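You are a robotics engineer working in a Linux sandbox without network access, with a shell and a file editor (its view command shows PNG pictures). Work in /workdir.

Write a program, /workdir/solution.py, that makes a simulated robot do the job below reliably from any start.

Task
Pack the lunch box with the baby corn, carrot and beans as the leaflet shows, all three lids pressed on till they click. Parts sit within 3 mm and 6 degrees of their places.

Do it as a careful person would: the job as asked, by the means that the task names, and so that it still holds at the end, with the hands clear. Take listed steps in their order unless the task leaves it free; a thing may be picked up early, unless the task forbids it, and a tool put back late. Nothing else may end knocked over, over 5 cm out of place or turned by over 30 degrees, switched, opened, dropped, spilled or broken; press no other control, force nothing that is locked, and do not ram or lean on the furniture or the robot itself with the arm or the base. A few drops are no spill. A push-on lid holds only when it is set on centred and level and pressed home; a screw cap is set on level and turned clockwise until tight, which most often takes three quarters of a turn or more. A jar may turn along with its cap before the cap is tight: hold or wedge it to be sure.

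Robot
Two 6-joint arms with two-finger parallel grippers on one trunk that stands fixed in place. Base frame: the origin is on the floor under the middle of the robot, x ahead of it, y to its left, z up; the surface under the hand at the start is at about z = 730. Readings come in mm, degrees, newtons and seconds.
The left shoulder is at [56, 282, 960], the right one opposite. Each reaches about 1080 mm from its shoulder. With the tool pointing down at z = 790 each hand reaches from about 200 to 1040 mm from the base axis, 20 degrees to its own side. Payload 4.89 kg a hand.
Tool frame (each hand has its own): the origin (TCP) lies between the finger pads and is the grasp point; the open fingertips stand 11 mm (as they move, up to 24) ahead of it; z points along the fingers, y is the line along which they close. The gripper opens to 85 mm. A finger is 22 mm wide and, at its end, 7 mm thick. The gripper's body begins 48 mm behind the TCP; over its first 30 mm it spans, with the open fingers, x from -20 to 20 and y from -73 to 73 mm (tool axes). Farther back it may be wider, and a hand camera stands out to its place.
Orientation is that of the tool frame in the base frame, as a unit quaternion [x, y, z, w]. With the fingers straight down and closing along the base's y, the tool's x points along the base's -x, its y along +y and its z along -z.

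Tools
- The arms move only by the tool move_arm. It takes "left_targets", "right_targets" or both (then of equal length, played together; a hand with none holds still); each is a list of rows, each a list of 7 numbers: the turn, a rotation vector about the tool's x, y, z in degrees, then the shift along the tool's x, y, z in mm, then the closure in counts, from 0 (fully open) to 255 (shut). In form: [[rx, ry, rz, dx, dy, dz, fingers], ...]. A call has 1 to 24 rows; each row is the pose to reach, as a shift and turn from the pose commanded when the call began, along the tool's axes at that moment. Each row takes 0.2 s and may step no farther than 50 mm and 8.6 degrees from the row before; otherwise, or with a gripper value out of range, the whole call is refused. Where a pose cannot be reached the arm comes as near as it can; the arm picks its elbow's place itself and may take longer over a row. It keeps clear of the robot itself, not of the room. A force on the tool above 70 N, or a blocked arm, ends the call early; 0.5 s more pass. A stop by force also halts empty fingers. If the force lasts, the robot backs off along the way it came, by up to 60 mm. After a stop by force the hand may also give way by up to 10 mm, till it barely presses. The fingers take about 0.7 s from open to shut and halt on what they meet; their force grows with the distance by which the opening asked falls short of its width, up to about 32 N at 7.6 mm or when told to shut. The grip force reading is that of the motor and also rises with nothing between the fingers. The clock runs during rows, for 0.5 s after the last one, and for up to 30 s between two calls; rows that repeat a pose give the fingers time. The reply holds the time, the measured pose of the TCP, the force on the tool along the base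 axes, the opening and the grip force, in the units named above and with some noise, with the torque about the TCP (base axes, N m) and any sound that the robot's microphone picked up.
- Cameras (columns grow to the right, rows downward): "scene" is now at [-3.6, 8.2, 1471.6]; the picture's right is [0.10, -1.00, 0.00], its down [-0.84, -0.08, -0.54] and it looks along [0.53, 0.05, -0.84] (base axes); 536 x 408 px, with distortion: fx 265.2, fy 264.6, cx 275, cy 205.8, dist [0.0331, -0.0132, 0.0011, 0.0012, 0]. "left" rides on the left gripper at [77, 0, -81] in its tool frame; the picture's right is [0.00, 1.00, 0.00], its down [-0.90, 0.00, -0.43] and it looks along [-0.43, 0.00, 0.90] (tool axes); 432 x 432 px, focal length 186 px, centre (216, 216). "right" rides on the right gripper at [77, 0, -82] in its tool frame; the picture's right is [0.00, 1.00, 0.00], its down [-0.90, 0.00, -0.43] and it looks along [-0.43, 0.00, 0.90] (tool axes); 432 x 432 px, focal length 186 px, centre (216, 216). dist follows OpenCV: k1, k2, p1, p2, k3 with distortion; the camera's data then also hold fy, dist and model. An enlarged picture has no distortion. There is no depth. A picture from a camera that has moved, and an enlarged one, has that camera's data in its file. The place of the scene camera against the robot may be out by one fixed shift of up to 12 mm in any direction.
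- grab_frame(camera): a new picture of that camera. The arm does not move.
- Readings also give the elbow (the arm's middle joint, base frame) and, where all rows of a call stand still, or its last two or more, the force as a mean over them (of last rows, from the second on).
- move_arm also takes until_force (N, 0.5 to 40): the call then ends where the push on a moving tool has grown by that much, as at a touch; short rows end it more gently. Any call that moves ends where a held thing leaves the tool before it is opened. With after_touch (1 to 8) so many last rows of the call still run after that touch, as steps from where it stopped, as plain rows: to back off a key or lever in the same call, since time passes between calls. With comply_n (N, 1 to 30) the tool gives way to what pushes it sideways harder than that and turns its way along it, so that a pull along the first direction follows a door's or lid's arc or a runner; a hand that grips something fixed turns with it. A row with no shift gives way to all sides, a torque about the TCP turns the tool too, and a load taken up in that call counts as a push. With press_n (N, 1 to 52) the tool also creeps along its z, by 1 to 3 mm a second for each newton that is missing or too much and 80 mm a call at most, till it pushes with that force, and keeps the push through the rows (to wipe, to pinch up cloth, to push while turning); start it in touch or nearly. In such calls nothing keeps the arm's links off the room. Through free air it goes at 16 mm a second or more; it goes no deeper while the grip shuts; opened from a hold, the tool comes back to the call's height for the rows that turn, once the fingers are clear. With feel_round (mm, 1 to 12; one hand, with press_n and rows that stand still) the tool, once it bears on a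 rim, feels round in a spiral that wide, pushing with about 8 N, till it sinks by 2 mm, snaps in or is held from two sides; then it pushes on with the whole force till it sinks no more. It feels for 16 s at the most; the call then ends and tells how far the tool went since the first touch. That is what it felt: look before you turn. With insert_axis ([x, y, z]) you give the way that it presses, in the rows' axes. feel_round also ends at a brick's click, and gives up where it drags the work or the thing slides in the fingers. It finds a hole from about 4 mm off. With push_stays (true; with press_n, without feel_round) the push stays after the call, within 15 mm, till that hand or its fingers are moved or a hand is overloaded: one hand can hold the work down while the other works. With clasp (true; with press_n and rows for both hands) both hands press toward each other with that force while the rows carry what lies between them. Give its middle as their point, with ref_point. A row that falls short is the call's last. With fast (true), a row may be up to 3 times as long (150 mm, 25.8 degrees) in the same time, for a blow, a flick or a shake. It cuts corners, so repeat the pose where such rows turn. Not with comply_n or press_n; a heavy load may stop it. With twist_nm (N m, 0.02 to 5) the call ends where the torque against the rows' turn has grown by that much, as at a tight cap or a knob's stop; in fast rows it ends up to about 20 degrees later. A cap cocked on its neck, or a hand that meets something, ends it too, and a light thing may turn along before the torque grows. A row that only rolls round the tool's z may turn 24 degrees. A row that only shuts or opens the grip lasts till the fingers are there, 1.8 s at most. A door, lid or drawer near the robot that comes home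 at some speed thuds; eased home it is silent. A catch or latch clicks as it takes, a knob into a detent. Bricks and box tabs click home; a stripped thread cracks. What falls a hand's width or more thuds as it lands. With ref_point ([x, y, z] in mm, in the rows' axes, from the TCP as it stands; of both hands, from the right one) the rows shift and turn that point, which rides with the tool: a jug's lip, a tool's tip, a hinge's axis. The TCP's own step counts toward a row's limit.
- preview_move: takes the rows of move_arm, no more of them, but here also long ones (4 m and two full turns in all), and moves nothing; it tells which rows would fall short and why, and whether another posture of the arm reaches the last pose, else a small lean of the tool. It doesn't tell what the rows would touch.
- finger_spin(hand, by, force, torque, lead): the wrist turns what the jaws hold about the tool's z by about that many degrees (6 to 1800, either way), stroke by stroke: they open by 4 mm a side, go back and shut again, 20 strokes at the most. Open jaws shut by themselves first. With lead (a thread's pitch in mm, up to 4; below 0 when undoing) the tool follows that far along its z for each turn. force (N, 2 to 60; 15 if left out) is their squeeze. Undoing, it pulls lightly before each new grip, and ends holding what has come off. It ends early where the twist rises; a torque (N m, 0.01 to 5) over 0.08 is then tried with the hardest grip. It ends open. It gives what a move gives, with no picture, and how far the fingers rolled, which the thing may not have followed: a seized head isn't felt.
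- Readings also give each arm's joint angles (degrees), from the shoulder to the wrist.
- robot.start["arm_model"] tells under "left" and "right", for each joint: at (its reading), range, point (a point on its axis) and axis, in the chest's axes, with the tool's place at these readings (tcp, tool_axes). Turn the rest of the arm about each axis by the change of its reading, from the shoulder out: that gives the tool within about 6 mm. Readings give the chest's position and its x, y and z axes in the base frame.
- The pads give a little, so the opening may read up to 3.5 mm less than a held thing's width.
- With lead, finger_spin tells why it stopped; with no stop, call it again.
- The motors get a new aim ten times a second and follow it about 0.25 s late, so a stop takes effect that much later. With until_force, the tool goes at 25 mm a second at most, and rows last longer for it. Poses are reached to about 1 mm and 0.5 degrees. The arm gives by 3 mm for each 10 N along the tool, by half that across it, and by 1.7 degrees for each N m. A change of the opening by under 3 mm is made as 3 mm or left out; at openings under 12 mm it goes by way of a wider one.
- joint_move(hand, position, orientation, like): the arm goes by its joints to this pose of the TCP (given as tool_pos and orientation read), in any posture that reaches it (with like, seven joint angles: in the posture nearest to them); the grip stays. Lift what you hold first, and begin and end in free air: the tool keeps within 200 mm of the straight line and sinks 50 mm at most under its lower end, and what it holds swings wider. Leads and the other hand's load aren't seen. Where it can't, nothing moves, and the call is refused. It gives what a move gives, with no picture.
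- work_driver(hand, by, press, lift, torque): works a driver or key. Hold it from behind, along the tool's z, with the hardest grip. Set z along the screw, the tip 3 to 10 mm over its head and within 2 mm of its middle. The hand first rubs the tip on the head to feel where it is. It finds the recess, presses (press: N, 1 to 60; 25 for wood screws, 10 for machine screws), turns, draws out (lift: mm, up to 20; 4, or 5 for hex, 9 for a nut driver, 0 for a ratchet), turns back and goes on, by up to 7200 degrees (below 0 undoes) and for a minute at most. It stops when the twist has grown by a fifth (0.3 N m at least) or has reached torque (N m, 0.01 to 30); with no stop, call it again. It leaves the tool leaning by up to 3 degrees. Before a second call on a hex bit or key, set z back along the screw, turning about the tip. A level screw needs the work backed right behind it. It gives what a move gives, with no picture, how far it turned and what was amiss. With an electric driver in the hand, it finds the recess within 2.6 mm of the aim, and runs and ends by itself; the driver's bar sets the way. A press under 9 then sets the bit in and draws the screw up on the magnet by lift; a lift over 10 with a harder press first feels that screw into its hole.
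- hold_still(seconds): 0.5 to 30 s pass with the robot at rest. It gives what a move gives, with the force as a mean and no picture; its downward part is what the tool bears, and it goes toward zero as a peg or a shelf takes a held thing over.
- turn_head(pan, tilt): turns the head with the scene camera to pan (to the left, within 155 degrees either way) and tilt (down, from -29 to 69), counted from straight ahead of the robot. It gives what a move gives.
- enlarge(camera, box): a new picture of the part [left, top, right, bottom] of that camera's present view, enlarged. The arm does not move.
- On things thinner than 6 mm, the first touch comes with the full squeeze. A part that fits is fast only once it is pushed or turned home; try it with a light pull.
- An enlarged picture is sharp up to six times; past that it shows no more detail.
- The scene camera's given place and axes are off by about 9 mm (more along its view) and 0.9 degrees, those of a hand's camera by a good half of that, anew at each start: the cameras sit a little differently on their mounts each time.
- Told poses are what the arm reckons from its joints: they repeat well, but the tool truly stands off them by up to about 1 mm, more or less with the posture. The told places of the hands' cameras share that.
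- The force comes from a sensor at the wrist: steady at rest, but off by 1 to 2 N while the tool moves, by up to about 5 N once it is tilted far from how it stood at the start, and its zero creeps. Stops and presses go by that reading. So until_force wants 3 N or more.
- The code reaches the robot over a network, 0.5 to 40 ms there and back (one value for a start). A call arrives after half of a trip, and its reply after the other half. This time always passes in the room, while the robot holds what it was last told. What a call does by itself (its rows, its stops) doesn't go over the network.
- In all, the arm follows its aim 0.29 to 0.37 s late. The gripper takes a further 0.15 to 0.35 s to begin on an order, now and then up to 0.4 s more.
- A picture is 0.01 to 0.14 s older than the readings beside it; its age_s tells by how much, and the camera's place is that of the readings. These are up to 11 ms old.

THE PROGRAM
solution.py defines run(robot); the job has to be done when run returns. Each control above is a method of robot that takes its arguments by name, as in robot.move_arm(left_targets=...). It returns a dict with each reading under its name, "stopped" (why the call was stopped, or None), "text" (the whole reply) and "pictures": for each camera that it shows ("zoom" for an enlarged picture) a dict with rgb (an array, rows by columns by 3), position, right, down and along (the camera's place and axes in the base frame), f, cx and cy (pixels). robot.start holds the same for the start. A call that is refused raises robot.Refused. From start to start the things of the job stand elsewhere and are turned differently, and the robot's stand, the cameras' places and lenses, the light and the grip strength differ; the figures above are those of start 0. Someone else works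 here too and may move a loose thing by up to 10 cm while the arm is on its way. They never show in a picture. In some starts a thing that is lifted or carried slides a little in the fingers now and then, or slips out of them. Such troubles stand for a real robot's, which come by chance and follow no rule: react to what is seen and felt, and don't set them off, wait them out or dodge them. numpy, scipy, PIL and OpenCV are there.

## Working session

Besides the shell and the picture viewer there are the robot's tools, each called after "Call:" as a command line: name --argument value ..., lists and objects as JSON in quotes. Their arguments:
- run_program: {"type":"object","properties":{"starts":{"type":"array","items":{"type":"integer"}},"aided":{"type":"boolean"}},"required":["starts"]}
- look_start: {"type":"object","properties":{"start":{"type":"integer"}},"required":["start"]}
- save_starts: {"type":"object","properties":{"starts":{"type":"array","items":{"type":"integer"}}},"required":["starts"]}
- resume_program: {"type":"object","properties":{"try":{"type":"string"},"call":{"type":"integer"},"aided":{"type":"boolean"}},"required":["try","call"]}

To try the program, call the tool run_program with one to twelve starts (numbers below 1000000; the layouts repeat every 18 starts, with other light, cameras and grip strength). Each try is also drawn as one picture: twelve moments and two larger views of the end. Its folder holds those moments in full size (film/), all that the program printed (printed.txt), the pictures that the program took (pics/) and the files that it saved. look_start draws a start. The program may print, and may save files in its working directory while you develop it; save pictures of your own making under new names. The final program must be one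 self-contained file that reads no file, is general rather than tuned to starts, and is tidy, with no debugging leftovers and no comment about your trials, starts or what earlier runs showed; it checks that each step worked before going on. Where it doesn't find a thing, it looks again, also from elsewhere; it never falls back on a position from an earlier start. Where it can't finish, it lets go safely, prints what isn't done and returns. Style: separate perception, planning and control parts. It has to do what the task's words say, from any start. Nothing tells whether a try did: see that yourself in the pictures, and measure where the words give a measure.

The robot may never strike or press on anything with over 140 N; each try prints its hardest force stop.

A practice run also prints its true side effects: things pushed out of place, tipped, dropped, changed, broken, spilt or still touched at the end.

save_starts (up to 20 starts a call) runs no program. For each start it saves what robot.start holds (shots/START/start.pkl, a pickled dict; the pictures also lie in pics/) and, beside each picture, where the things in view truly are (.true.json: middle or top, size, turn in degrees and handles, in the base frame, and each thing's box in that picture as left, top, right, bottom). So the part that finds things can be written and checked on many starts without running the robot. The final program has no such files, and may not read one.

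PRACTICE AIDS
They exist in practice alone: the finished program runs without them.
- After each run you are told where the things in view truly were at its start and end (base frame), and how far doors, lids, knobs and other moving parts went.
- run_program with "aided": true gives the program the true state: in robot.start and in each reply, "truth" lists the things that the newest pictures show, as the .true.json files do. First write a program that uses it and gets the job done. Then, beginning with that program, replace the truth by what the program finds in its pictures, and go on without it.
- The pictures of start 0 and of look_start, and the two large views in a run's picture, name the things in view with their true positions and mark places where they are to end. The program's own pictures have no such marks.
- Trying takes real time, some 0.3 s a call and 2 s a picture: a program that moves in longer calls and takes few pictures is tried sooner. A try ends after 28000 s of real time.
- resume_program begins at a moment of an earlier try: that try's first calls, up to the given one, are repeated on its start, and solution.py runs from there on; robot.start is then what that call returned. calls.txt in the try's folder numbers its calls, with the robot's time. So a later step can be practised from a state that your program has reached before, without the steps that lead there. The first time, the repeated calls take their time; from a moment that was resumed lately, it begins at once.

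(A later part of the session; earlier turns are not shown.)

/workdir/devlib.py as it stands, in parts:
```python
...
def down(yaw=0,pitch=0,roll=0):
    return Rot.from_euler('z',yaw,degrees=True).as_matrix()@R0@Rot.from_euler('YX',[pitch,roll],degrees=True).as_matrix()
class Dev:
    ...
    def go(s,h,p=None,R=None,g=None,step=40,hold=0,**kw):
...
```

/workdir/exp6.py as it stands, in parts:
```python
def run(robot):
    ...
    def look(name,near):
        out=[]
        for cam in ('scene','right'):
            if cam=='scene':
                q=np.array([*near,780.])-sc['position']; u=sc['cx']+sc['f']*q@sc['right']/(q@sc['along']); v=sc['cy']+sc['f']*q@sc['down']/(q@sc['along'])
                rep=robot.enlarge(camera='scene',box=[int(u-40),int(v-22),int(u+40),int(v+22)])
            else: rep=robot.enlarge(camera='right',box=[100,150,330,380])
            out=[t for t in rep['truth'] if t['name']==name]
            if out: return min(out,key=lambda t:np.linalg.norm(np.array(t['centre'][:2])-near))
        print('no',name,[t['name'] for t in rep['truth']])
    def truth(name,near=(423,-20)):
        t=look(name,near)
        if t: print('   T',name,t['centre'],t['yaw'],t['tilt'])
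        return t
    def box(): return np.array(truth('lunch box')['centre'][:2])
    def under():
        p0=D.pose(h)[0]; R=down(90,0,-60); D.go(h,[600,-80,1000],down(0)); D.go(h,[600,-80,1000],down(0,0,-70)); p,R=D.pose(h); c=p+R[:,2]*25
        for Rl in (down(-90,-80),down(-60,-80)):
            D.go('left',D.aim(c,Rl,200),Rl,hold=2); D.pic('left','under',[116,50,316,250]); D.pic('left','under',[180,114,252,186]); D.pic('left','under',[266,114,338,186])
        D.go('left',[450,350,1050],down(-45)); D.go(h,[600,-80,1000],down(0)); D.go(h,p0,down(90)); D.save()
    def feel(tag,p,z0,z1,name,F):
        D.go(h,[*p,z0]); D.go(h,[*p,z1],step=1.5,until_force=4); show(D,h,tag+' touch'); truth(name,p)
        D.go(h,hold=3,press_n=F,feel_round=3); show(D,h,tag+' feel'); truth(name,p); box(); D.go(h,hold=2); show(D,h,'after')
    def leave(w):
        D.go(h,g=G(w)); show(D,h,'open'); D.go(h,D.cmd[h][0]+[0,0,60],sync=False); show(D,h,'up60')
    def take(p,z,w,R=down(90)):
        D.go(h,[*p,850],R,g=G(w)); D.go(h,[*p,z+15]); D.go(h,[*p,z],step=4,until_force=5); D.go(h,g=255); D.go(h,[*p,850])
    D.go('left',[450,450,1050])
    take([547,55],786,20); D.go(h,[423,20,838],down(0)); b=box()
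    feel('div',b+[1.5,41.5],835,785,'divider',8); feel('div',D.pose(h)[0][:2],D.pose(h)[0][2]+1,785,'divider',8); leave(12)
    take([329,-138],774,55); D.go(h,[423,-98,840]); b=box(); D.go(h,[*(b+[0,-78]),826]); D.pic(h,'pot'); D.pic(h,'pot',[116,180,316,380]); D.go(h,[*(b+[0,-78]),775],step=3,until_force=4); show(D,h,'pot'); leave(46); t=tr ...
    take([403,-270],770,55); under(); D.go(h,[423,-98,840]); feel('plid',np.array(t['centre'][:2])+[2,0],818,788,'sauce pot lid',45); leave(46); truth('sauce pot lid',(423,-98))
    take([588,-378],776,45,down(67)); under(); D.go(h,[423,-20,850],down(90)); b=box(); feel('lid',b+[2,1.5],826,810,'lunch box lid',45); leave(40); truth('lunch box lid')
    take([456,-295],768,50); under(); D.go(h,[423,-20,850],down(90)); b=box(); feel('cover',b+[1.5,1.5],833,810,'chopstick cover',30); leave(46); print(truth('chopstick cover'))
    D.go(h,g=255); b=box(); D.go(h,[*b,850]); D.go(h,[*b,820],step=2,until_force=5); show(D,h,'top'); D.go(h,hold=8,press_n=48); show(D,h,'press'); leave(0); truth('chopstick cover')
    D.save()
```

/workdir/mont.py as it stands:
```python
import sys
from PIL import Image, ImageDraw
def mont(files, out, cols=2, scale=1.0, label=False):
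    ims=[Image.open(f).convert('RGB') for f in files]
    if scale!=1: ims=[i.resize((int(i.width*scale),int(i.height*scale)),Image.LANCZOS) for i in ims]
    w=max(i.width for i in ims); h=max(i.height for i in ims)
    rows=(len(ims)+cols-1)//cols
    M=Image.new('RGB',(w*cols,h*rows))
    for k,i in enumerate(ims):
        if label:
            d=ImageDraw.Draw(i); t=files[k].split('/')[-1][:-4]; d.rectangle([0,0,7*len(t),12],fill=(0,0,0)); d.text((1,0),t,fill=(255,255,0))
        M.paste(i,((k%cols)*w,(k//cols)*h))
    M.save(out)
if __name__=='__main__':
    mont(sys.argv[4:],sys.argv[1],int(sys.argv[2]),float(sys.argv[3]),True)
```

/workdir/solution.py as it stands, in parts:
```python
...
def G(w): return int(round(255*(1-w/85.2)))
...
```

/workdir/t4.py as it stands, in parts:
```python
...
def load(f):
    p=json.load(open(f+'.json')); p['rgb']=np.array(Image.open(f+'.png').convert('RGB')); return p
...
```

Call:
run_program --starts '[4]' --aided true

```text
start 4: the program crashed; ended at 13 s after 9 calls; force stops 0; side effects: lb divider0 is still touched; picture: runs/012_start4/film.png
truly, at the start (base frame, mm): divider middle [547.0, 55.0, 757.0], turned 0.0 degrees; divider middle [547.0, -95.0, 757.0], turned 0.0 degrees; baby corn cob middle [537.0, 362.0, 749.0], turned 106.0 degrees; carrot baton middle [604.0, 278.0, 748.0], turned -98.0 degrees; trimmed bean middle [430.0, 394.0, 744.0], turned 96.0 degrees; baby corn cob middle [352.0, 213.0, 749.0], turned 59.0 degrees; carrot baton middle [553.0, 199.0, 748.0], turned -118.0 degrees; trimmed bean middle [630.0, 381.0, 735.0], turned -88.0 degrees; baby corn cob middle [289.0, -46.0, 749.0], turned 82.0 degrees; carrot baton middle [636.0, 135.0, 744.0], turned -116.0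 degrees; trimmed bean middle [331.0, 349.0, 747.0], turned -29.0 degrees; sauce pot middle [329.0, -138.0, 753.0], turned -84.0 degrees; short chopstick middle [315.0, -295.0, 754.0], turned -90.0 degrees; short chopstick middle [355.0, -295.0, 754.0], turned -90.0 degrees; sauce pot lid middle [403.0, -270.0, 748.0], turned -90.0 degrees; lunch box lid middle [588.0, -378.0, 752.0], turned -113.0 degrees
truly, at the end (base frame, mm): divider middle [424.0, 21.0, 809.0], turned -90.0 degrees; divider middle [547.0, -95.0, 757.0], turned 0.0 degrees; baby corn cob middle [537.0, 362.0, 749.0], turned 106.0 degrees; carrot baton middle [604.0, 278.0, 748.0], turned -98.0 degrees; trimmed bean middle [430.0, 394.0, 744.0], turned 96.0 degrees; baby corn cob middle [352.0, 213.0, 749.0], turned 59.0 degrees; carrot baton middle [553.0, 199.0, 748.0], turned -118.0 degrees; trimmed bean middle [630.0, 381.0, 735.0], turned -88.0 degrees; baby corn cob middle [289.0, -46.0, 749.0], turned 82.0 degrees; carrot baton middle [636.0, 135.0, 744.0], turned -116.0 degrees; trimmed bean middle [331.0, 349.0, 747.0], turned -29.0 degrees; sauce pot middle [329.0, -138.0, 753.0], turned -84.0 degrees; short chopstick middle [315.0, -295.0, 754.0], turned -90.0 degrees; short chopstick middle [355.0, -295.0, 754.0], turned -90.0 degrees; sauce pot lid middle [403.0, -270.0, 748.0], turned -90.0 degrees; lunch box lid middle [588.0, -378.0, 752.0], turned -113.0 degrees
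no lunch box ['divider', 'divider', 'baby corn cob', 'carrot baton', 'trimmed bean', 'baby corn cob', 'carrot baton', 'trimmed bean', 'baby corn cob', 'carrot baton', 'trimmed bean', 'sauce pot', 'short chopstick', 'short chopstick', 'sauce pot lid', 'lunch box lid']
Traceback (most recent call last):
  File "solution.py", line 90, in run
    take([547,55],786,20); D.go(h,[423,20,838],down(0)); b=box()
                                                           ~~~^^
  File "solution.py", line 76, in box
    def box(): return np.array(truth('lunch box')['centre'][:2])
                               ~~~~~~~~~~~~~~~~~~^^^^^^^^^^
TypeError: 'NoneType' object is not subscriptable
```

```bash
cd /workdir && python3 - <<'EOF'
s=open('exp6.py').read()
a=s.index("        for cam in ('scene','right'):"); b=s.index("            out=[t for t in rep")
s=s[:a]+"        for cam in ('left','right'):\n            rep=robot.grab_frame(camera=cam)\n"+s[b:]
s=s.replace("D.go('left',[450,450,1050])","D.go('left',[450,200,950],down(-90,-25))").replace("D.go('left',[450,350,1050],down(-45));","D.go('left',[450,200,950],down(-90,-25));")
s=s.replace("def box(): return np.array(truth('lunch box')['centre'][:2])","def box():\n        t=truth('lunch box'); return np.array(t['centre'][:2] if t else [423.,-20])")
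open('exp6.py','w').write(s)
EOF
cat devlib.py exp6.py > solution.py
```

```text
(no output)
```

Call:
run_program --starts '[4]' --aided true

```text
start 4: the program ran to its end; ended at 226 s after 149 calls; force stops 0; side effects: none; picture: runs/013_start4/film.png
truly, at the start (base frame, mm): divider middle [547.0, 55.0, 757.0], turned 0.0 degrees; divider middle [547.0, -95.0, 757.0], turned 0.0 degrees; baby corn cob middle [537.0, 362.0, 749.0], turned 106.0 degrees; carrot baton middle [604.0, 278.0, 748.0], turned -98.0 degrees; trimmed bean middle [430.0, 394.0, 744.0], turned 96.0 degrees; baby corn cob middle [352.0, 213.0, 749.0], turned 59.0 degrees; carrot baton middle [553.0, 199.0, 748.0], turned -118.0 degrees; trimmed bean middle [630.0, 381.0, 735.0], turned -88.0 degrees; baby corn cob middle [289.0, -46.0, 749.0], turned 82.0 degrees; carrot baton middle [636.0, 135.0, 744.0], turned -116.0 degrees; trimmed bean middle [331.0, 349.0, 747.0], turned -29.0 degrees; sauce pot middle [329.0, -138.0, 753.0], turned -84.0 degrees; short chopstick middle [315.0, -295.0, 754.0], turned -90.0 degrees; short chopstick middle [355.0, -295.0, 754.0], turned -90.0 degrees; sauce pot lid middle [403.0, -270.0, 748.0], turned -90.0 degrees; lunch box lid middle [588.0, -378.0, 752.0], turned -113.0 degrees
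truly, at the end (base frame, mm): divider middle [434.0, 44.0, 769.0], turned -180.0 degrees; divider middle [547.0, -95.0, 757.0], turned 0.0 degrees; baby corn cob middle [537.0, 362.0, 749.0], turned 106.0 degrees; carrot baton middle [604.0, 278.0, 748.0], turned -98.0 degrees; trimmed bean middle [430.0, 394.0, 744.0], turned 96.0 degrees; baby corn cob middle [352.0, 213.0, 749.0], turned 59.0 degrees; carrot baton middle [553.0, 199.0, 748.0], turned -118.0 degrees; baby corn cob middle [289.0, -46.0, 749.0], turned 82.0 degrees; carrot baton middle [637.0, 135.0, 743.0], turned -115.0 degrees; trimmed bean middle [331.0, 349.0, 747.0], turned -29.0 degrees; sauce pot middle [589.0, -377.0, 774.0], turned -112.0 degrees; short chopstick middle [315.0, -295.0, 754.0], turned -90.0 degrees; short chopstick middle [355.0, -295.0, 754.0], turned -90.0 degrees; sauce pot lid middle [403.0, -270.0, 748.0], turned -90.0 degrees; lunch box lid middle [588.0, -378.0, 752.0], turned -113.0 degrees; chopstick cover middle [425.0, -18.0, 787.0], turned -91.0 degrees
'baby corn cob', 'carrot baton', 'trimmed bean', 'baby corn cob', 'carrot baton', 'trimmed bean', 'baby corn cob', 'carrot baton', 'trimmed bean', 'sauce pot', 'short chopstick', 'short chopstick', 'sauce pot lid', 'lunch box lid']
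STOP stopped in row 4 (right hand): it sank and bears again, or is held from two sides; the commanded pose is now the measured one []
cover feel 211.8 [424.3, -18.9, 804.5] F [-0.9, -0.7, 1.6] w 35.6 30.4 stopped in row 4 (right hand): it sank and bears again, or is held from two sides; the commanded pose is now the measured one ['the right tool went since the first touch: [-0.5, -0.8, -5.8]']
no chopstick cover ['divider', 'divider', 'baby corn cob', 'carrot baton', 'trimmed bean', 'baby corn cob', 'carrot baton', 'trimmed bean', 'baby corn cob', 'carrot baton', 'trimmed bean', 'sauce pot', 'short chopstick', 'short chopstick', 'sauce pot lid', 'lunch box lid']
no lunch box ['divider', 'divider', 'baby corn cob', 'carrot baton', 'trimmed bean', 'baby corn cob', 'carrot baton', 'trimmed bean', 'baby corn cob', 'carrot baton', 'trimmed bean', 'sauce pot', 'short chopstick', 'short chopstick', 'sauce pot lid', 'lunch box lid']
after 213.1 [424.2, -18.8, 804.6] F [-0.5, -0.4, 0.7] w 35.6 30.5 None []
open 214.3 [424.2, -18.8, 804.6] F [-0.5, -0.5, 0.4] w 45.5 0.1 None []
up60 215.3 [424.7, -19.3, 864.7] F [0.7, -0.5, 0.4] w 45.5 0.1 None []
no chopstick cover ['divider', 'divider', 'baby corn cob', 'carrot baton', 'trimmed bean', 'baby corn cob', 'carrot baton', 'trimmed bean', 'baby corn cob', 'carrot baton', 'trimmed bean', 'sauce pot', 'short chopstick', 'short chopstick', 'sauce pot lid', 'lunch box lid']
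None
no lunch box ['divider', 'divider', 'baby corn cob', 'carrot baton', 'trimmed bean', 'baby corn cob', 'carrot baton', 'trimmed bean', 'baby corn cob', 'carrot baton', 'trimmed bean', 'sauce pot', 'short chopstick', 'short chopstick', 'sauce pot lid', 'lunch box lid']
top 221.2 [423.3, -19.9, 820.4] F [-0.1, -0.2, 0.9] w 0.0 22.0 None []
press 223.7 [423.7, -19.6, 817.4] F [-6.1, -9.8, 46.3] w 0.0 21.1 None []
open 224.5 [423.9, -19.4, 817.4] F [-5.6, -9.3, 46.4] w 0.0 20.9 None []
up60 225.5 [423.3, -20.4, 858.7] F [-0.3, -0.5, -0.3] w 0.0 21.7 None []
no chopstick cover ['divider', 'divider', 'baby corn cob', 'carrot baton', 'trimmed bean', 'baby corn cob', 'carrot baton', 'trimmed bean', 'baby corn cob', 'carrot baton', 'trimmed bean', 'sauce pot', 'short chopstick', 'short chopstick', 'sauce pot lid', 'lunch box lid']
```

```bash
cd /workdir && grep -v "^no " runs/013_start4/printed.txt | cut -c1-330
```

```text
div touch 16.5 [425.1, 21.2, 829.3] F [-0.1, 0.2, 1.6] w 3.7 26.8 touch []
   T divider [426.0, 22.0, 802.0] -90.0 0
STOP stopped in row 4 (right hand): it sank and bears again, or is held from two sides; the commanded pose is now the measured one []
div feel 26.8 [422.5, 18.2, 822.7] F [0.1, -0.6, 0.9] w 3.7 26.4 stopped in row 4 (right hand): it sank and bears again, or is held from two sides; the commanded pose is now the measured one ['the right tool went since the first touch: [-2.4, -3.3, -6.3]']
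   T divider [425.0, 19.0, 795.0] -89.0 7
after 28.0 [422.5, 18.3, 822.7] F [0.3, -0.4, 0.4] w 3.7 26.4 None []
div touch 30.1 [422.5, 18.3, 822.6] F [-0.3, -0.3, 1.0] w 3.7 26.7 touch []
   T divider [425.0, 19.0, 795.0] -89.0 7
STOP stopped in row 4 (right hand): it sank and bears again, or is held from two sides; the commanded pose is now the measured one []
div feel 39.8 [426.1, 21.9, 818.3] F [-1.4, -0.2, 1.8] w 3.7 26.7 stopped in row 4 (right hand): it sank and bears again, or is held from two sides; the commanded pose is now the measured one ['the right tool went since the first touch: [3.6, 3.1, -4.3]']
   T divider [430.0, 22.0, 792.0] -89.0 13
after 41.0 [426.1, 22.0, 818.5] F [-1.9, -0.2, 2.0] w 3.7 26.9 None []
open 42.2 [426.2, 21.4, 817.4] F [-0.4, -0.3, 0.5] w 12.0 0.1 None []
up60 43.2 [426.0, 21.5, 878.1] F [0.0, 0.2, -0.2] w 12.0 0.0 None []
pot 57.8 [422.9, -97.8, 774.8] F [0.2, -0.1, 1.0] w 0.0 24.5 None []
open 59.4 [422.8, -97.8, 774.5] F [-0.2, -0.3, -0.2] w 47.6 0.1 None []
up60 61.1 [422.7, -97.8, 834.6] F [0.5, -0.3, 0.2] w 46.5 0.0 None []
   T sauce pot [331.0, -54.0, 753.0] -79.0 0
STOP stopped in row 2 (right hand): the held thing left the tool; the commanded pose is now the measured one []
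plid touch 93.0 [332.8, -53.7, 787.8] F [0.3, -0.1, 0.8] w 0.0 25.1 None []
   T sauce pot lid [403.0, -270.0, 748.0] -90.0 0
plid feel 111.7 [336.2, -54.3, 768.3] F [-0.8, 4.4, 8.4] w 0.0 21.1 None ['the right tool went since the first touch: [3.5, -0.7, 0.0]']
   T sauce pot lid [403.0, -270.0, 748.0] -90.0 0
after 112.9 [336.2, -54.4, 768.3] F [-0.8, 4.1, 8.2] w 0.0 21.5 None []
open 119.0 [336.0, -54.5, 770.6] F [-2.0, 0.1, 6.7] w 20.0 0.1 None []
up60 120.0 [335.8, -56.0, 825.6] F [-0.4, 0.0, -0.1] w 20.0 0.3 None []
   T sauce pot lid [403.0, -270.0, 748.0] -90.0 0
lid touch 150.7 [425.0, -18.6, 809.8] F [0.4, -0.2, 0.7] w 0.0 23.2 None []
   T lunch box lid [588.0, -378.0, 752.0] -113.0 0
lid feel 170.7 [417.6, -19.5, 769.3] F [-2.1, -4.5, 8.2] w 0.0 23.0 None ['the right tool went since the first touch: [-7.5, -0.9, 0.0]']
   T lunch box lid [588.0, -378.0, 752.0] -113.0 0
after 172.0 [417.6, -19.4, 769.3] F [-2.3, -4.5, 8.2] w 0.0 23.2 None []
open 173.8 [417.9, -19.3, 769.4] F [0.4, -0.4, 1.0] w 40.0 0.0 None []
up60 175.0 [417.8, -18.8, 827.4] F [0.4, -0.1, 0.0] w 40.0 0.0 None []
   T lunch box lid [588.0, -378.0, 752.0] -113.0 0
cover touch 207.0 [424.6, -18.6, 810.8] F [0.4, -1.3, 3.8] w 35.6 30.8 None []
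STOP stopped in row 4 (right hand): it sank and bears again, or is held from two sides; the commanded pose is now the measured one []
cover feel 211.8 [424.3, -18.9, 804.5] F [-0.9, -0.7, 1.6] w 35.6 30.4 stopped in row 4 (right hand): it sank and bears again, or is held from two sides; the commanded pose is now the measured one ['the right tool went since the first touch: [-0.5, -0.8, -5.8]']
after 213.1 [424.2, -18.8, 804.6] F [-0.5, -0.4, 0.7] w 35.6 30.5 None []
open 214.3 [424.2, -18.8, 804.6] F [-0.5, -0.5, 0.4] w 45.5 0.1 None []
up60 215.3 [424.7, -19.3, 864.7] F [0.7, -0.5, 0.4] w 45.5 0.1 None []
None
top 221.2 [423.3, -19.9, 820.4] F [-0.1, -0.2, 0.9] w 0.0 22.0 None []
press 223.7 [423.7, -19.6, 817.4] F [-6.1, -9.8, 46.3] w 0.0 21.1 None []
open 224.5 [423.9, -19.4, 817.4] F [-5.6, -9.3, 46.4] w 0.0 20.9 None []
up60 225.5 [423.3, -20.4, 858.7] F [-0.3, -0.5, -0.3] w 0.0 21.7 None []
```

View /workdir/runs/013_start4/film.png

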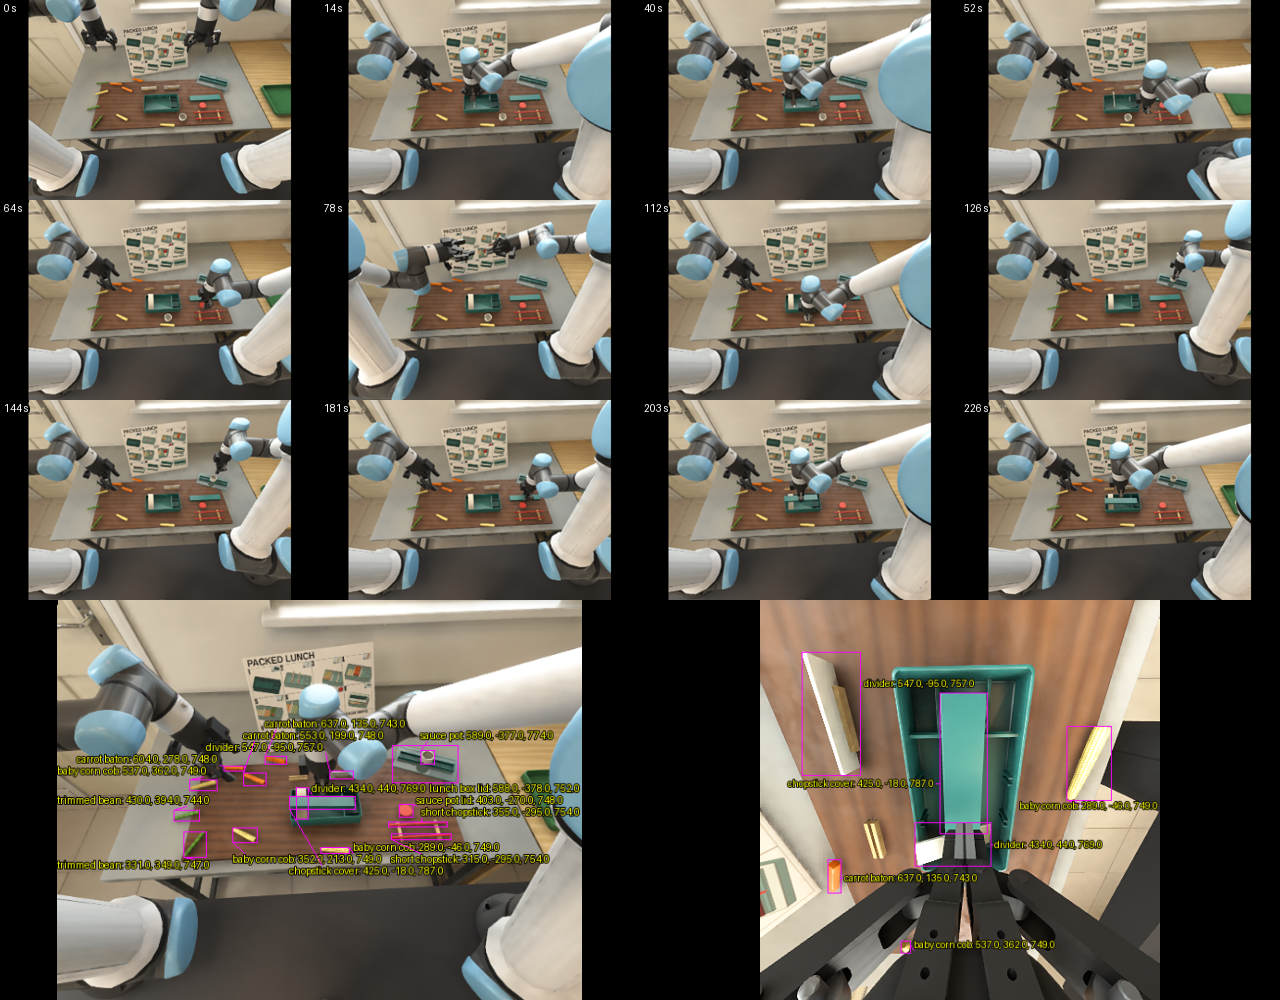

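```bash
cd /workdir
grep -n "plid\|pot" exp5.py | cut -c1-300; python3 - <<'EOF'
import pickle
s=pickle.load(open('/workdir/shots/3/start.pkl','rb'))
for k,v in s.items():
    if k=='pictures':
        for c,p in v.items(): print(c,{a:(b if a!='rgb' else b.shape) for a,b in p.items()})
    elif k not in('text',): print(k,str(v)[:900])
L=pickle.load(open('/workdir/runs/010_start0/log.pkl','rb'))
print([(i,e['tag'],e['pic']['rgb'].shape[:2],round(e['pic']['f'])) for i,e in enumerate(L) if e['tag']!='t'])
print({k:v for k,v in L[5]['last'].items() if k not in('truth',)})
EOF
python3 mont.py tmp/a.png 4 0.75 $(for i in 1 2 5 6 9 11 12 14 15 17 7 8; do echo shots/$i/pics/000_scene.png; done)
```

```text
19:    D.go(h,[400,-265,850],down(90),g=G(55)); D.go(h,p-R[:,2]*40,R); D.go(h,p,step=10); show(D,h,'pot'); D.go(h,g=G(34)); show(D,h,'grip'); D.go(h,p+[0,0,40]); D.go(h,[400,-200,850],down(90)); D.go(h,[473.2,-98,840]); truth('sauce pot')
20:    probe('pot',[473.2,-98],826,775,[(0,0)],'sauce pot'); D.go(h,g=G(46)); D.go(h,[473.2,-98,850],g=G(46)); truth('sauce pot')
21:    D.go(h,[449.4,-344.4,850],g=G(55)); D.go(h,[449.4,-344.4,770]); D.go(h,g=255); show(D,h,'grip'); D.go(h,[449.4,-344.4,840]); D.go(h,[473.2,-98,840]); truth('sauce pot lid')
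22:    probe('plid',[473.2,-98],818,788,[(3,0),(2,0),(1,0),(0,0)],'sauce pot lid'); press('plid',(8,15,25,35,48)); truth('sauce pot lid'); D.go(h,g=G(46)); D.go(h,[473.2,-98,850]); truth('sauce pot lid')
stopped None
clock 0.0
left_tool_pos [602.0, 231.7, 1093.8]
left_orientation [0.0, 1.0, 0.0, 0.0]
left_ft_force [0.0, 0.0, 0.0]
left_torque [0.0, 0.0, 0.0]
left_gripper_width 85.2
left_gripper_force 0.1
left_joint angles [5.6, 9.2, 0.0, 87.2, 96.4, 90.0, 5.6]
left_elbow [127.0, 406.0, 1379.0]
right_tool_pos [657.4, -187.2, 1034.1]
right_orientation [0.0, 1.0, 0.0, 0.0]
right_ft_force [0.0, 0.0, 0.0]
right_torque [0.0, 0.0, 0.0]
right_gripper_width 85.2
right_gripper_force 0.0
right_joint angles [9.2, 19.8, 0.0, 82.5, 102.3, 90.0, 9.2]
right_elbow [201.0, -389.9, 1360.0]
chest position [0.0, 0.1, 960.0]
chest axes [[1.0, 0.0, 0.0], [0.0, 1.0, 0.0], [0.0, 0.0, 1.0]]
head pan, tilt [2.7, 48.7]
scene {'position': array([   8.4,    4.4, 1485.2]), 'right': array([ 0.0465, -0.9989,  0.    ]), 'down': array([-0.7509, -0.035 , -0.6594]), 'along': array([ 0.6587,  0.0307, -0.7518]), 'f': 275.0, 'cx': 275.0, 'cy': 205.8, 'fy': 274.4, 'dist': array([ 0.0331, -0.0132,  0.0011,  0.0012,  0.    ]), 'model': 'radial', 'age_s': 0.046, 'rgb': (408, 536, 3)}
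right {'position': array([ 579.9, -187.8, 1116.2]), 'right': array([-1.2e-03,  1.0e+00, -8.0e-04]), 'down': array([0.9032, 0.0015, 0.4294]), 'along': array([ 4.294e-01, -2.000e-04, -9.032e-01]), 'f': 185.5, 'cx': 216.0, 'cy': 216.0, 'age_s': 0.026, 'rgb': (432, 432, 3)}
left {'position': array([ 525.1,  232.2, 1175.2]), 'right': array([-7.0e-04,  1.0e+00, -1.5e-03]), 'down': array([0.903 , 0.0012, 0.4297]), 'along': array([ 0.4297, -0.0011, -0.903 ]), 'f': 185.5, 'cx': 216.0, 'cy': 216.0, 'age_s': 0.037, 'rgb': (432, 432, 3)}
arm_model {'left': {'at': [5.65, 9.23, 0.0, 87.16, 96.44, 89.99, 5.62], 'range': [[-170.0, 170.0], [-95.0, 112.0], [0.0, 0.0], [2.0, 164.0], [-66.0, 273.0], [-170.0, 170.0], [-175.0, 175.0]], 'point': [[60.0, 420.0, 0.0], [46.4, 282.7, 0.0], [46.4, 282.7, 0.0], [127.1, 406.3, 419.5], [514.8, 368.0, 375.9], [502.3, 241.6, 375.9], [601.9, 231.8, 276.0]], 'axis': [[0.0, 0.0, -1.0], [0.0984, 0.9951, 0.0], [0.0, 0.0, 0.0], [0.0984, 0.9951, 0.0], [-0.0984, -0.9951, 0.0], [0.9951, -0.0984, 0.0009], [-0.0009, 0.0002, 1.0]], 'slides': [False, False, False, False, False, False, False], 'tcp': [602.1, 231.7, 133.9], 'tool_axes': [[-1.0, 0.0004, -0.0009], [0.0004, 1.0, -0.0002], [0.0009, -0.0002, -1.0]]}, 'right': {'at': [9.23, 19.8, 0.0, 82.51, 102.33, 90.0, 9.23], 'range': [[-170.0, 170.0], [-95.0, 112.0], [0.0, 0.0], [2.0, 164.0], [-66.0, 273.0], [-170.0, 170.0], [-175.0, 175.0]], 'point': [[60.0, -420.0, 
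[(30, 'c', (432, 432), 186), (35, 'end', (432, 432), 186)]
{'stopped': None, 'text': "clock: 42.2\nleft_tool_pos: [450.0, 450.0, 1050.1]\nleft_orientation: [0.003, 1.0, -0.001, 0.0]\nleft_ft_force: [0.1, 0.4, 0.1]\nleft_mean force: [-0.2, 0.39, -0.03]\nleft_torque: [-0.05, 0.01, -0.01]\nleft_gripper_width: 85.2\nleft_gripper_force: 0.1\nleft_joint angles: [-24.5, -16.0, 0.0, 117.3, 101.2, 89.9, -24.8]\nleft_elbow: [-44.0, 365.0, 1368.0]\nright_tool_pos: [474.5, 20.4, 829.8]\nright_orientation: [-0.002, 1.0, 0.002, 0.0]\nright_ft_force: [0.2, 0.3, 0.1]\nright_mean force: [0.05, 0.44, 0.11]\nright_torque: [-0.04, 0.07, 0.01]\nright_gripper_width: 3.6\nright_gripper_force: 27.9\nright_joint angles: [33.9, 27.9, 0.0, 104.4, 132.4, 89.9, 33.7]\nright_elbow: [221.1, -303.0, 1334.9]\nright joints allow a turn about the tool's z of: [140.0, -210.0]\nchest position: [-0.1, 0.0, 960.1]\nchest axes: [[1.0, 0.0, 0.0], [0.0, 1.0, 0.0], [0.0, 0.0, 1.0]]\nhead pan, tilt: [5.6, 57.5]", 'clock': 42.2, 'left_tool_pos': [450.0, 450.0, 1050.1], 'left_orientation': [0.003, 1.0, -0.001, 0.0], 'left_ft_force': [0.1, 0.4, 0.1], 'left_mean force': [-0.2, 0.39, -0.03], 'left_torque': [-0.05, 0.01, -0.01], 'left_gripper_width': 85.2, 'left_gripper_force': 0.1, 'left_joint angles': [-24.5, -16.0, 0.0, 117.3, 101.2, 89.9, -24.8], 'left_elbow': [-44.0, 365.0, 1368.0], 'right_tool_pos': [474.5, 20.4, 829.8], 'right_orientation': [-0.002, 1.0, 0.002, 0.0], 'right_ft_force': [0.2, 0.3, 0.1], 'right_mean force': [0.05, 0.44, 0.11], 'right_torque': [-0.04, 0.07, 0.01], 'right_gripper_width': 3.6, 'right_gripper_force': 27.9, 'right_joint angles': [33.9, 27.9, 0.0, 104.4, 132.4, 89.9, 33.7], 'right_elbow': [221.1, -303.0, 1334.9], "right joints allow a turn about the tool's z of": [140.0, -210.0], 'chest position':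 [-0.1, 0.0, 960.1], 'chest axes': [[1.0, 0.0, 0.0], [0.0, 1.0, 0.0], [0.0, 0.0, 1.0]], 'head pan, tilt': [5.6, 57.5]}
```

View /workdir/tmp/a.png

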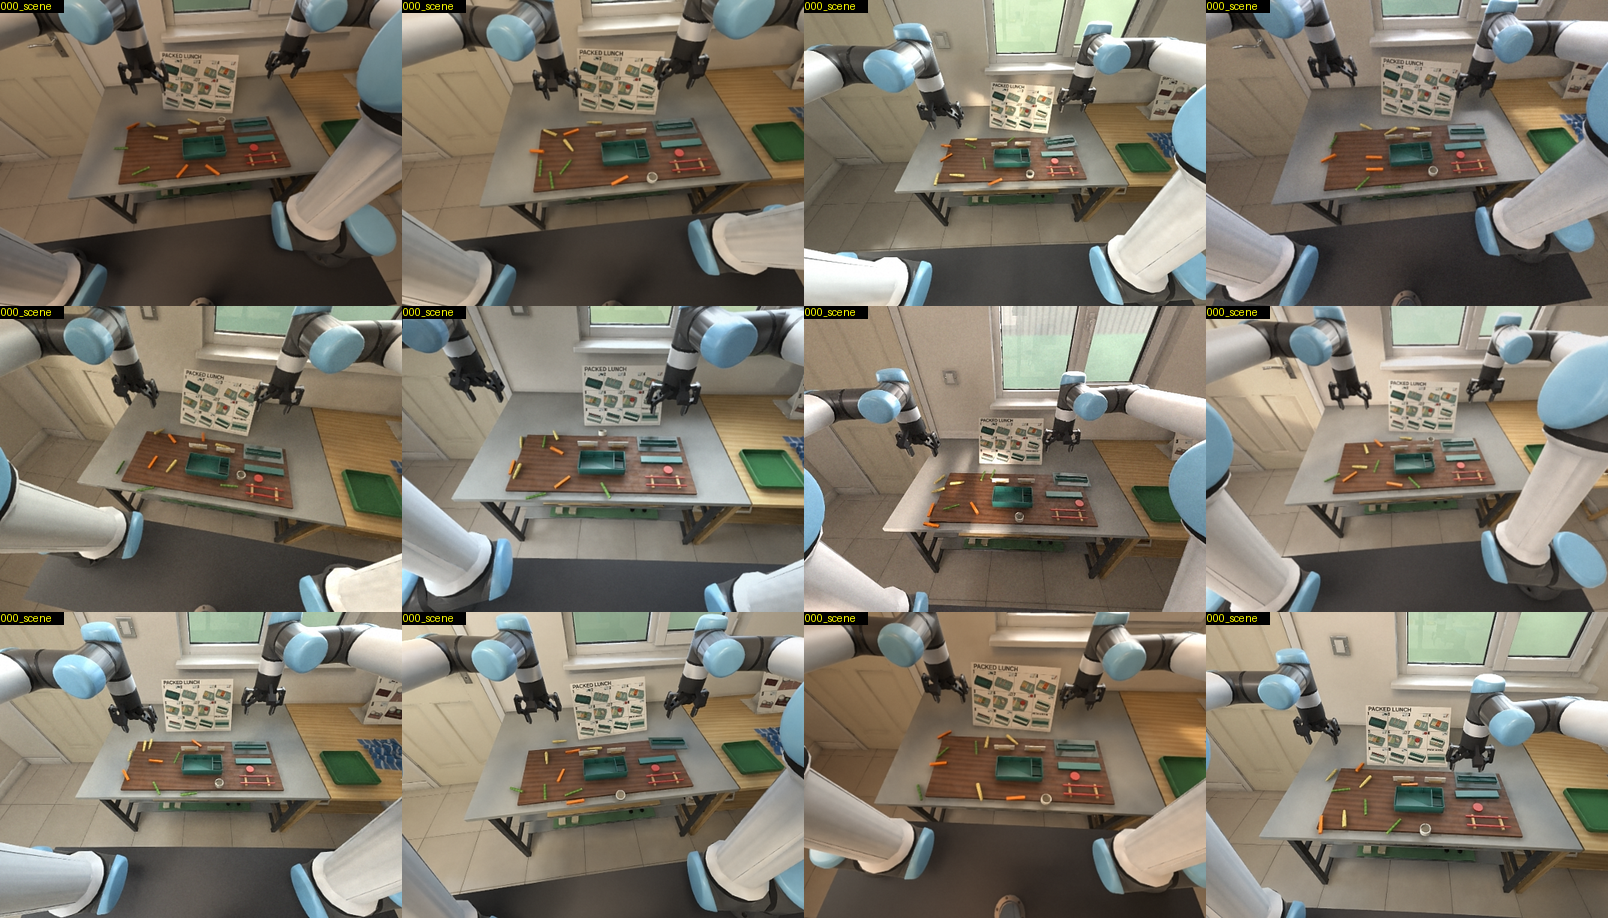

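```bash
cd /workdir && df -h . | tail -1 && du -sh runs && free -g | head -2 && ls runs/013_start4 runs/013_start4/pics | head -20 && grep -h "^STOP\|stopped" runs/010_start0/printed.txt | cut -c1-250 | sort | uniq -c | sort -rn | head; grep -n "lid\|cover" runs/010_start0/printed.txt | grep -v "^.*no " | cut -c1-200 | tail -60; python3 - <<'EOF'
import pickle,numpy as np
from scipy.spatial.transform import Rotation as Rot
L=pickle.load(open('/workdir/runs/005_start0/log.pkl','rb'))[:13]
for e in L:
    p=e['pic']; A=np.array([p['right'],p['down'],p['along']]).T; R=Rot.from_quat(e['last']['right_orientation'])
    print(np.round((R.inv()*Rot.from_matrix(A)).as_euler('ZYX',degrees=True),2),np.round(R.inv().apply(p['position']-np.array(e['last']['right_tool_pos'])),1))
L=pickle.load(open('/workdir/runs/010_start0/log.pkl','rb'))
import re
print({re.search('stopped.*',e['last']['text']).group(0)[16:] for e in L if 'stopped' in e['last']['text']})
EOF
```

```text
/dev/vda        252G  1.7G   80G   3% /
241M	runs
               total        used        free      shared  buff/cache   available
Mem:               3           0           3           0           0           3
runs/013_start4:
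calls.txt
film
film.png
log.pkl
pics
printed.txt
solution.py

runs/013_start4/pics:
000_left.json
000_left.png
000_right.json
000_right.png
000_scene.json
000_scene.png
010_left.json
010_left.png
011_right.json
011_right.png
      1 STOP stopped in row 3 (right hand): the force on the tool passed its limit at 123 N (the readings are from after the stop); the commanded pose is now the measured one []
      1 STOP stopped in row 2 (right hand): the force on the tool passed its limit at 85 N (the readings are from after the stop); the commanded pose is now the measured one []
      1 STOP None ["right hand out of reach, approached as far as the arm can: row 3 (row 3: the arm would meet the robot's body; short by 16.0 mm and 3.0 degrees)"]
      1 STOP None ["right hand out of reach, approached as far as the arm can: row 1 (row 1: the arm would meet the robot's body; short by 28.0 mm and 0.0 degrees)"]
      1 STOP None ["right hand out of reach, approached as far as the arm can: row 1 (row 1: the arm would meet the robot's body; short by 10.0 mm and 0.0 degrees)"]
25:   T sauce pot lid [474.0, -98.0, 816.0] 179.0 0
26:plid(3, 0) 93.0 [477.2, -98.3, 787.5] F [0.0, 0.0, 0.9] w 40.8 32.1 None []
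27:   T sauce pot lid [477.0, -98.0, 764.0] 179.0 0
28:plid(2, 0) 100.4 [476.0, -98.4, 787.7] F [-0.2, -0.5, 0.8] w 40.8 31.8 None []
29:   T sauce pot lid [476.0, -98.0, 764.0] 179.0 0
30:plid(1, 0) 107.8 [475.4, -98.5, 787.7] F [-0.1, 0.0, 1.0] w 40.8 31.9 None []
31:   T sauce pot lid [475.0, -98.0, 764.0] 179.0 0
32:plid(0, 0) 115.3 [474.2, -98.5, 787.8] F [0.2, 0.6, 0.8] w 40.8 31.7 None []
33:   T sauce pot lid [474.0, -98.0, 764.0] 179.0 0
34:plid press8 117.2 [474.5, -98.6, 780.5] F [-2.0, -0.9, 7.9] w 40.8 31.6 None []
35:plid press15 119.0 [474.5, -98.5, 780.3] F [-3.7, -1.8, 16.6] w 40.8 31.4 None []
36:plid press25 120.9 [474.5, -98.5, 780.2] F [-5.6, -2.9, 24.5] w 40.8 32.2 None []
37:plid press35 122.8 [474.6, -98.5, 780.1] F [-5.9, -4.2, 36.6] w 40.8 32.3 None []
38:plid press48 124.6 [474.7, -98.4, 780.0] F [-7.6, -5.3, 46.8] w 40.8 31.5 None []
39:   T sauce pot lid [475.0, -97.0, 756.0] 179.0 1
40:   T sauce pot lid [474.0, -97.0, 752.0] 179.0 0
43:   T lunch box lid [472.0, -18.0, 827.0] 90.0 0
44:lid(3, 0) 141.4 [476.4, -20.2, 818.7] F [0.3, 0.2, 2.1] w 28.8 32.3 None ['stops so far: 1, the hardest at 85 N']
45:   T lunch box lid [476.0, -18.0, 796.0] 90.0 0
46:lid(2, 0) 146.2 [475.2, -20.2, 818.9] F [0.5, 0.4, 0.7] w 28.8 31.7 None ['stops so far: 1, the hardest at 85 N']
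47:   T lunch box lid [475.0, -19.0, 796.0] 90.0 0
48:lid(1, 0) 151.0 [474.8, -20.3, 818.2] F [-0.1, 0.2, 0.8] w 28.8 31.8 None ['stops so far: 1, the hardest at 85 N']
49:   T lunch box lid [474.0, -19.0, 796.0] 90.0 0
50:lid(0, 0) 156.2 [473.0, -20.2, 817.2] F [0.2, 0.8, -0.4] w 28.8 32.0 None ['stops so far: 1, the hardest at 85 N']
51:   T lunch box lid [473.0, -18.0, 795.0] 90.0 0
52:lid press8 158.1 [473.6, -19.9, 814.8] F [-1.1, -0.7, 5.9] w 28.8 31.5 None ['stops so far: 1, the hardest at 85 N']
53:lid press15 159.9 [473.5, -19.8, 814.7] F [-0.4, -1.7, 12.8] w 28.8 31.3 None ['stops so far: 1, the hardest at 85 N']
54:lid press25 161.8 [473.8, -19.8, 814.6] F [-2.2, -1.0, 24.5] w 28.8 32.1 None ['stops so far: 1, the hardest at 85 N']
55:lid press35 163.7 [473.6, -19.6, 813.6] F [-6.7, -5.4, 35.4] w 28.8 32.0 None ['heard: snap', 'stops so far: 1, the hardest at 85 N']
56:lid press48 165.5 [473.8, -19.3, 813.6] F [-5.9, -6.0, 46.7] w 28.8 31.3 None ['stops so far: 1, the hardest at 85 N']
57:   T lunch box lid [474.0, -18.0, 791.0] 90.0 0
58:   T lunch box lid [474.0, -18.0, 792.0] 90.0 0
71:cover(3, 0) 204.6 [476.5, -19.8, 827.6] F [0.2, 0.1, 1.4] w 35.5 32.0 None ['stops so far: 2, the hardest at 123 N']
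72:   T lunch box lid [474.0, -18.0, 792.0] 90.0 0
73:cover(2, 0) 209.3 [475.5, -19.8, 827.8] F [0.2, 0.2, 1.6] w 35.5 31.6 None ['stops so far: 2, the hardest at 123 N']
74:   T lunch box lid [474.0, -18.0, 792.0] 90.0 0
75:cover(1, 0) 214.1 [474.6, -19.8, 827.6] F [-0.2, 0.0, 2.0] w 35.5 32.1 None ['stops so far: 2, the hardest at 123 N']
76:   T lunch box lid [474.0, -18.0, 792.0] 90.0 0
77:cover(0, 0) 218.8 [473.6, -19.5, 827.4] F [0.6, -0.2, 2.2] w 35.5 32.0 None ['stops so far: 2, the hardest at 123 N']
78:   T lunch box lid [474.0, -18.0, 792.0] 90.0 0
79:cover press8 220.7 [474.2, -20.1, 825.2] F [-0.8, -1.3, 5.3] w 35.5 32.1 None ['stops so far: 2, the hardest at 123 N']
80:cover press15 222.6 [474.3, -19.8, 821.8] F [-0.4, -2.0, 14.8] w 35.5 31.7 None ['stops so far: 2, the hardest at 123 N']
81:cover press25 224.4 [474.4, -19.5, 821.7] F [-2.4, -3.4, 26.7] w 35.5 32.0 None ['stops so far: 2, the hardest at 123 N']
82:cover press35 226.3 [474.6, -19.1, 820.8] F [-4.6, -4.9, 35.3] w 35.5 32.1 None ['stops so far: 2, the hardest at 123 N']
83:cover press48 228.2 [474.9, -18.7, 813.0] F [-7.3, -3.9, 46.8] w 35.5 31.3 None ['stops so far: 2, the hardest at 123 N']
[ 9.005e+01 -3.000e-02 -2.544e+01] [ 76.3  -1.  -82.1]
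[ 9.004e+01 -1.000e-02 -2.541e+01] [ 76.8  -0.8 -82. ]
[ 9.005e+01 -3.000e-02 -2.543e+01] [ 77.7  -0.9 -82.3]
[ 9.002e+01  8.000e-02 -2.541e+01] [ 77.9  -0.5 -82.2]
[ 9.002e+01  6.000e-02 -2.557e+01] [ 78.1   0.5 -81.9]
[ 9.008e+01  2.000e-02 -2.550e+01] [ 76.8  -0.9 -82.2]
[ 9.001e+01 -7.000e-02 -2.543e+01] [ 76.5  -1.  -82. ]
[ 9.012e+01  5.000e-02 -2.547e+01] [ 76.6  -0.7 -81.8]
[ 9.007e+01 -7.000e-02 -2.557e+01] [ 76.9  -0.6 -82.2]
[ 9.007e+01  1.000e-02 -2.548e+01] [ 75.9  -0.2 -81.7]
[ 9.005e+01  1.000e-02 -2.553e+01] [ 76.    0.6 -81.9]
[ 9.001e+01  3.000e-02 -2.555e+01] [ 76.6   0.9 -82.1]
[ 9.003e+01 -1.000e-02 -2.548e+01] [ 76.3  -1.  -82. ]
set()
```

```bash
mkdir -p /workdir/src /workdir/dev && cd /workdir && cat > src/00_head.py <<'EOF'
"""Packs the lunch box as its leaflet shows and presses the three lids on till they click.

Units are mm, degrees and newtons. A pose is a 4x4 matrix in the base frame. The pose of a
hand is that of its tool turned upright: z points away from the fingers, which close along y,
and the camera rides on the -x side.
"""
from dataclasses import dataclass

import cv2
import numpy as np
from scipy import ndimage
from scipy.optimize import least_squares
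from scipy.spatial.transform import Rotation


class Setback(Exception):
    """A step did not work; it may work when it is tried afresh."""


# ---------------------------------------------------------------------------------- geometry

def frame(x=0.0, y=0.0, z=0.0, yaw=0.0, pitch=0.0, roll=0.0):
    """The pose with this origin, turned about z, then its own y, then its own x."""
    angles = np.radians([yaw, pitch, roll])
    (ca, cb, cc), (sa, sb, sc) = np.cos(angles), np.sin(angles)
    return np.array([[ca * cb, ca * sb * sc - sa * cc, ca * sb * cc + sa * sc, x],
                     [sa * cb, sa * sb * sc + ca * cc, sa * sb * cc - ca * sc, y],
                     [-sb, cb * sc, cb * cc, z],
                     [0.0, 0.0, 0.0, 1.0]])


def coords(pose):
    """The six arguments of frame() that give this pose."""
    angles = [np.arctan2(pose[1, 0], pose[0, 0]), -np.arcsin(np.clip(pose[2, 0], -1, 1)),
              np.arctan2(pose[2, 1], pose[2, 2])]
    return np.r_[pose[:3, 3], np.degrees(angles)]


def inverse(pose):
    return np.linalg.inv(pose)


def apply(pose, points):
    return np.asarray(points) @ pose[:3, :3].T + pose[:3, 3]


def raised(pose, by):
    return frame(z=by) @ pose


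def at_height(pose, z):
    return raised(pose, z - pose[2, 3])


def levelled(pose):
    return frame(*coords(pose)[:4])


def apart(a, b):
    """The level distance between two poses."""
    return float(np.hypot(*(a[:2, 3] - b[:2, 3])))


def wrapped(angle, period=360.0):
    return (angle + period / 2) % period - period / 2


HALF_TURN = frame(yaw=180)
UPRIGHT = frame(pitch=180)      # from a tool's frame to its hand's, and back


EOF
cat > src/30_control.py <<'EOF'
# ----------------------------------------------------------------------------------- control

class Arm:
    """One arm with its gripper and camera. Keeps track of the pose last commanded."""

    def __init__(self, robot, side):
        self.robot, self.side = robot, side
        self.reply = robot.start
        self.aim = self.pose
        self.counts = self.to_counts(self.width)
        model = robot.start["arm_model"][side]
        self.shoulder = np.array(model["point"][0][:2])
        self.arm_offset = np.subtract(model["point"][1], model["point"][0]) @ model["axis"][1]
        self.told_mount = inverse(self.pose) @ camera_pose(robot.start["pictures"][side])
        self.mount = self.told_mount

    def reading(self, name):
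        return self.reply[f"{self.side}_{name}"]

    @property
    def pose(self):
        tool = frame(*self.reading("tool_pos"))
        tool[:3, :3] = Rotation.from_quat(self.reading("orientation")).as_matrix()
        return tool @ UPRIGHT

    @property
    def width(self):
        return self.reading("gripper_width")

    @staticmethod
    def to_counts(width):
        return int(np.clip(round(255 * (1 - width / FULL_OPENING)), 0, 255))

    def heading(self, pose):
        """The hand's yaw at this place when the wrist is in the middle of its range."""
        dx, dy = pose[:2, 3] - self.shoulder
        return np.degrees(np.arctan2(dy, dx) - np.arcsin(self.arm_offset / np.hypot(dx, dy)))

    def wrist_turn(self, pose):
        return wrapped(coords(pose)[3] - self.heading(pose))

    def path(self, poses, step):
        """Row poses through these poses, slower at each corner and within the wrist's range."""
        corners = [coords(pose) for pose in (self.aim, *poses)]
        for corner, pose in zip(corners, (self.aim, *poses)):
            corner[3] = self.heading(pose) + self.wrist_turn(pose)
        rows = []
        for a, b in zip(corners, corners[1:]):
            length = max(np.linalg.norm((b - a)[:3]) / step, np.abs(b - a)[3:].sum() / 8.4)
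            weights = [1.0] if length < 0.4 else [0.35] + [1.0] * int(np.ceil(length - 0.7)) + [0.35]
            rows += [frame(*(a + (b - a) * share)) for share in np.cumsum(weights) / sum(weights)]
        return rows

    def play(self, poses, **options):
        """Goes through the poses, a row each. Tells whether a touch that was asked for came."""
        for first in range(0, len(poses), 24):
            batch = poses[first:first + 24]
            steps = [UPRIGHT @ inverse(self.aim) @ pose @ UPRIGHT for pose in batch]
            rows = [[*Rotation.from_matrix(step[:3, :3]).as_rotvec(degrees=True).tolist(),
                     *step[:3, 3].tolist(), self.counts] for step in steps]
            self.reply = self.robot.move_arm(**{f"{self.side}_targets": rows}, **options)
            stop = self.reply["stopped"]
            if stop or "out of reach" in self.reply["text"]:
                self.aim = self.pose
                if stop and "as was asked" in stop:
                    return True
                raise Setback(stop or f"the {self.side} hand cannot reach there")
            self.aim = batch[-1]
        return False

    def move(self, *poses, width=None, step=48.0, rest=0):
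        if width is not None:
            self.counts = self.to_counts(width)
        self.play(self.path(poses, step) + [poses[-1]] * rest)


EOF
cat > dev/collect.py <<'EOF'
import pickle
FULL_OPENING=85.2
def camera_pose(p):
    u,_,v=np.linalg.svd(np.array([p['right'],p['down'],p['along']]).T); T=frame(*p['position']); T[:3,:3]=u@v; return T
def run(robot):
    A={s:Arm(robot,s) for s in('left','right')}; log=[]
    T=robot.start['truth']; dv=np.array([t['centre'] for t in T if t['name']=='divider']); bx,by=dv[0,0]-124,dv[:,1].mean()
    def pic(a,tag,box=None,pts=None):
        if pts is not None:
            q=apply(inverse(a.pose@a.mount),pts); uv=q[:,:2]/q[:,2:]*185.5+216; lo,hi=uv.min(0),uv.max(0); s=int(np.clip((hi-lo).max(),72,432)); c=np.clip((lo+hi)/2-s/2,0,432-s).astype(int); box=[int(c[0]),int(c[1]),int(c[0]+s),int(c[1]+s)]
        r=robot.grab_frame(camera=a.side) if box is None or box[2]-box[0]>400 else robot.enlarge(camera=a.side,box=box)
        log.append(dict(tag=tag,side=a.side,pic=list(r['pictures'].values())[0],hand=a.pose,width=a.width,mount=a.told_mount,truth=r.get('truth'),box=(bx,by)))
        return r.get('truth')
    def cube(c,e): return np.array([[c[0]+i*e[0],c[1]+j*e[1],c[2]+k*e[2]] for i in(-1,1) for j in(-1,1) for k in(-1,1)])
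    park={'left':frame(480,440,1030),'right':frame(480,-440,1030)}
    A['left'].move(park['left'])
    for s in('right','left'):
        a=A[s]; sg=1 if s=='left' else -1
        a.move(frame(bx+30,by+sg*250,1070),rest=1); pic(a,'survey'); pic(a,'survey',[0,0,300,300]); pic(a,'survey',[132,0,432,300])
        for z,yaw in((990,-60),(990,45),(990,150),(870,180),(870,90),(870,0)):
            a.move(frame(bx,by,z,-sg*yaw),rest=1); pic(a,'cal',pts=cube([bx,by,764],[65,115,22]))
        for t in T:
            c=t['centre']
            if (c[1]>by+100)!=(s=='left'): continue
            yaw=t['yaw']+(90 if t['name']=='divider' else 0)
            if 'pot' in t['name']: yaw=90
            h=a.heading(frame(*c)); yaw=h+wrapped(yaw-h,180); G=frame(c[0],c[1],750,yaw)
            side=1 if (inverse(G)@[bx,by,750,1])[1]>0 else -1
            try:
                for k,P in enumerate((G@frame(30,side*70,140),G@frame(0,0,85))):
                    a.move(P,width=85,rest=1)
                    if k==0:
                        tr=pic(a,'wide '+t['name']); tt=[u for u in tr if u['name']==t['name']]
                    e=np.array(t['size'])/2+[15,15,0]
                    pic(a,f'close{k} '+t['name'],pts=apply(frame(*c,t['yaw']),cube([0,0,0],e))); log[-1]['thing']=t
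            except Setback as e: print(t['name'],c,e)
            a.move(at_height(a.aim,890))
        a.move(park[s])
    pickle.dump(log,open('log.pkl','wb'))
EOF
cat src/00_head.py src/30_control.py dev/collect.py > solution.py
```

```text
(no output)
```

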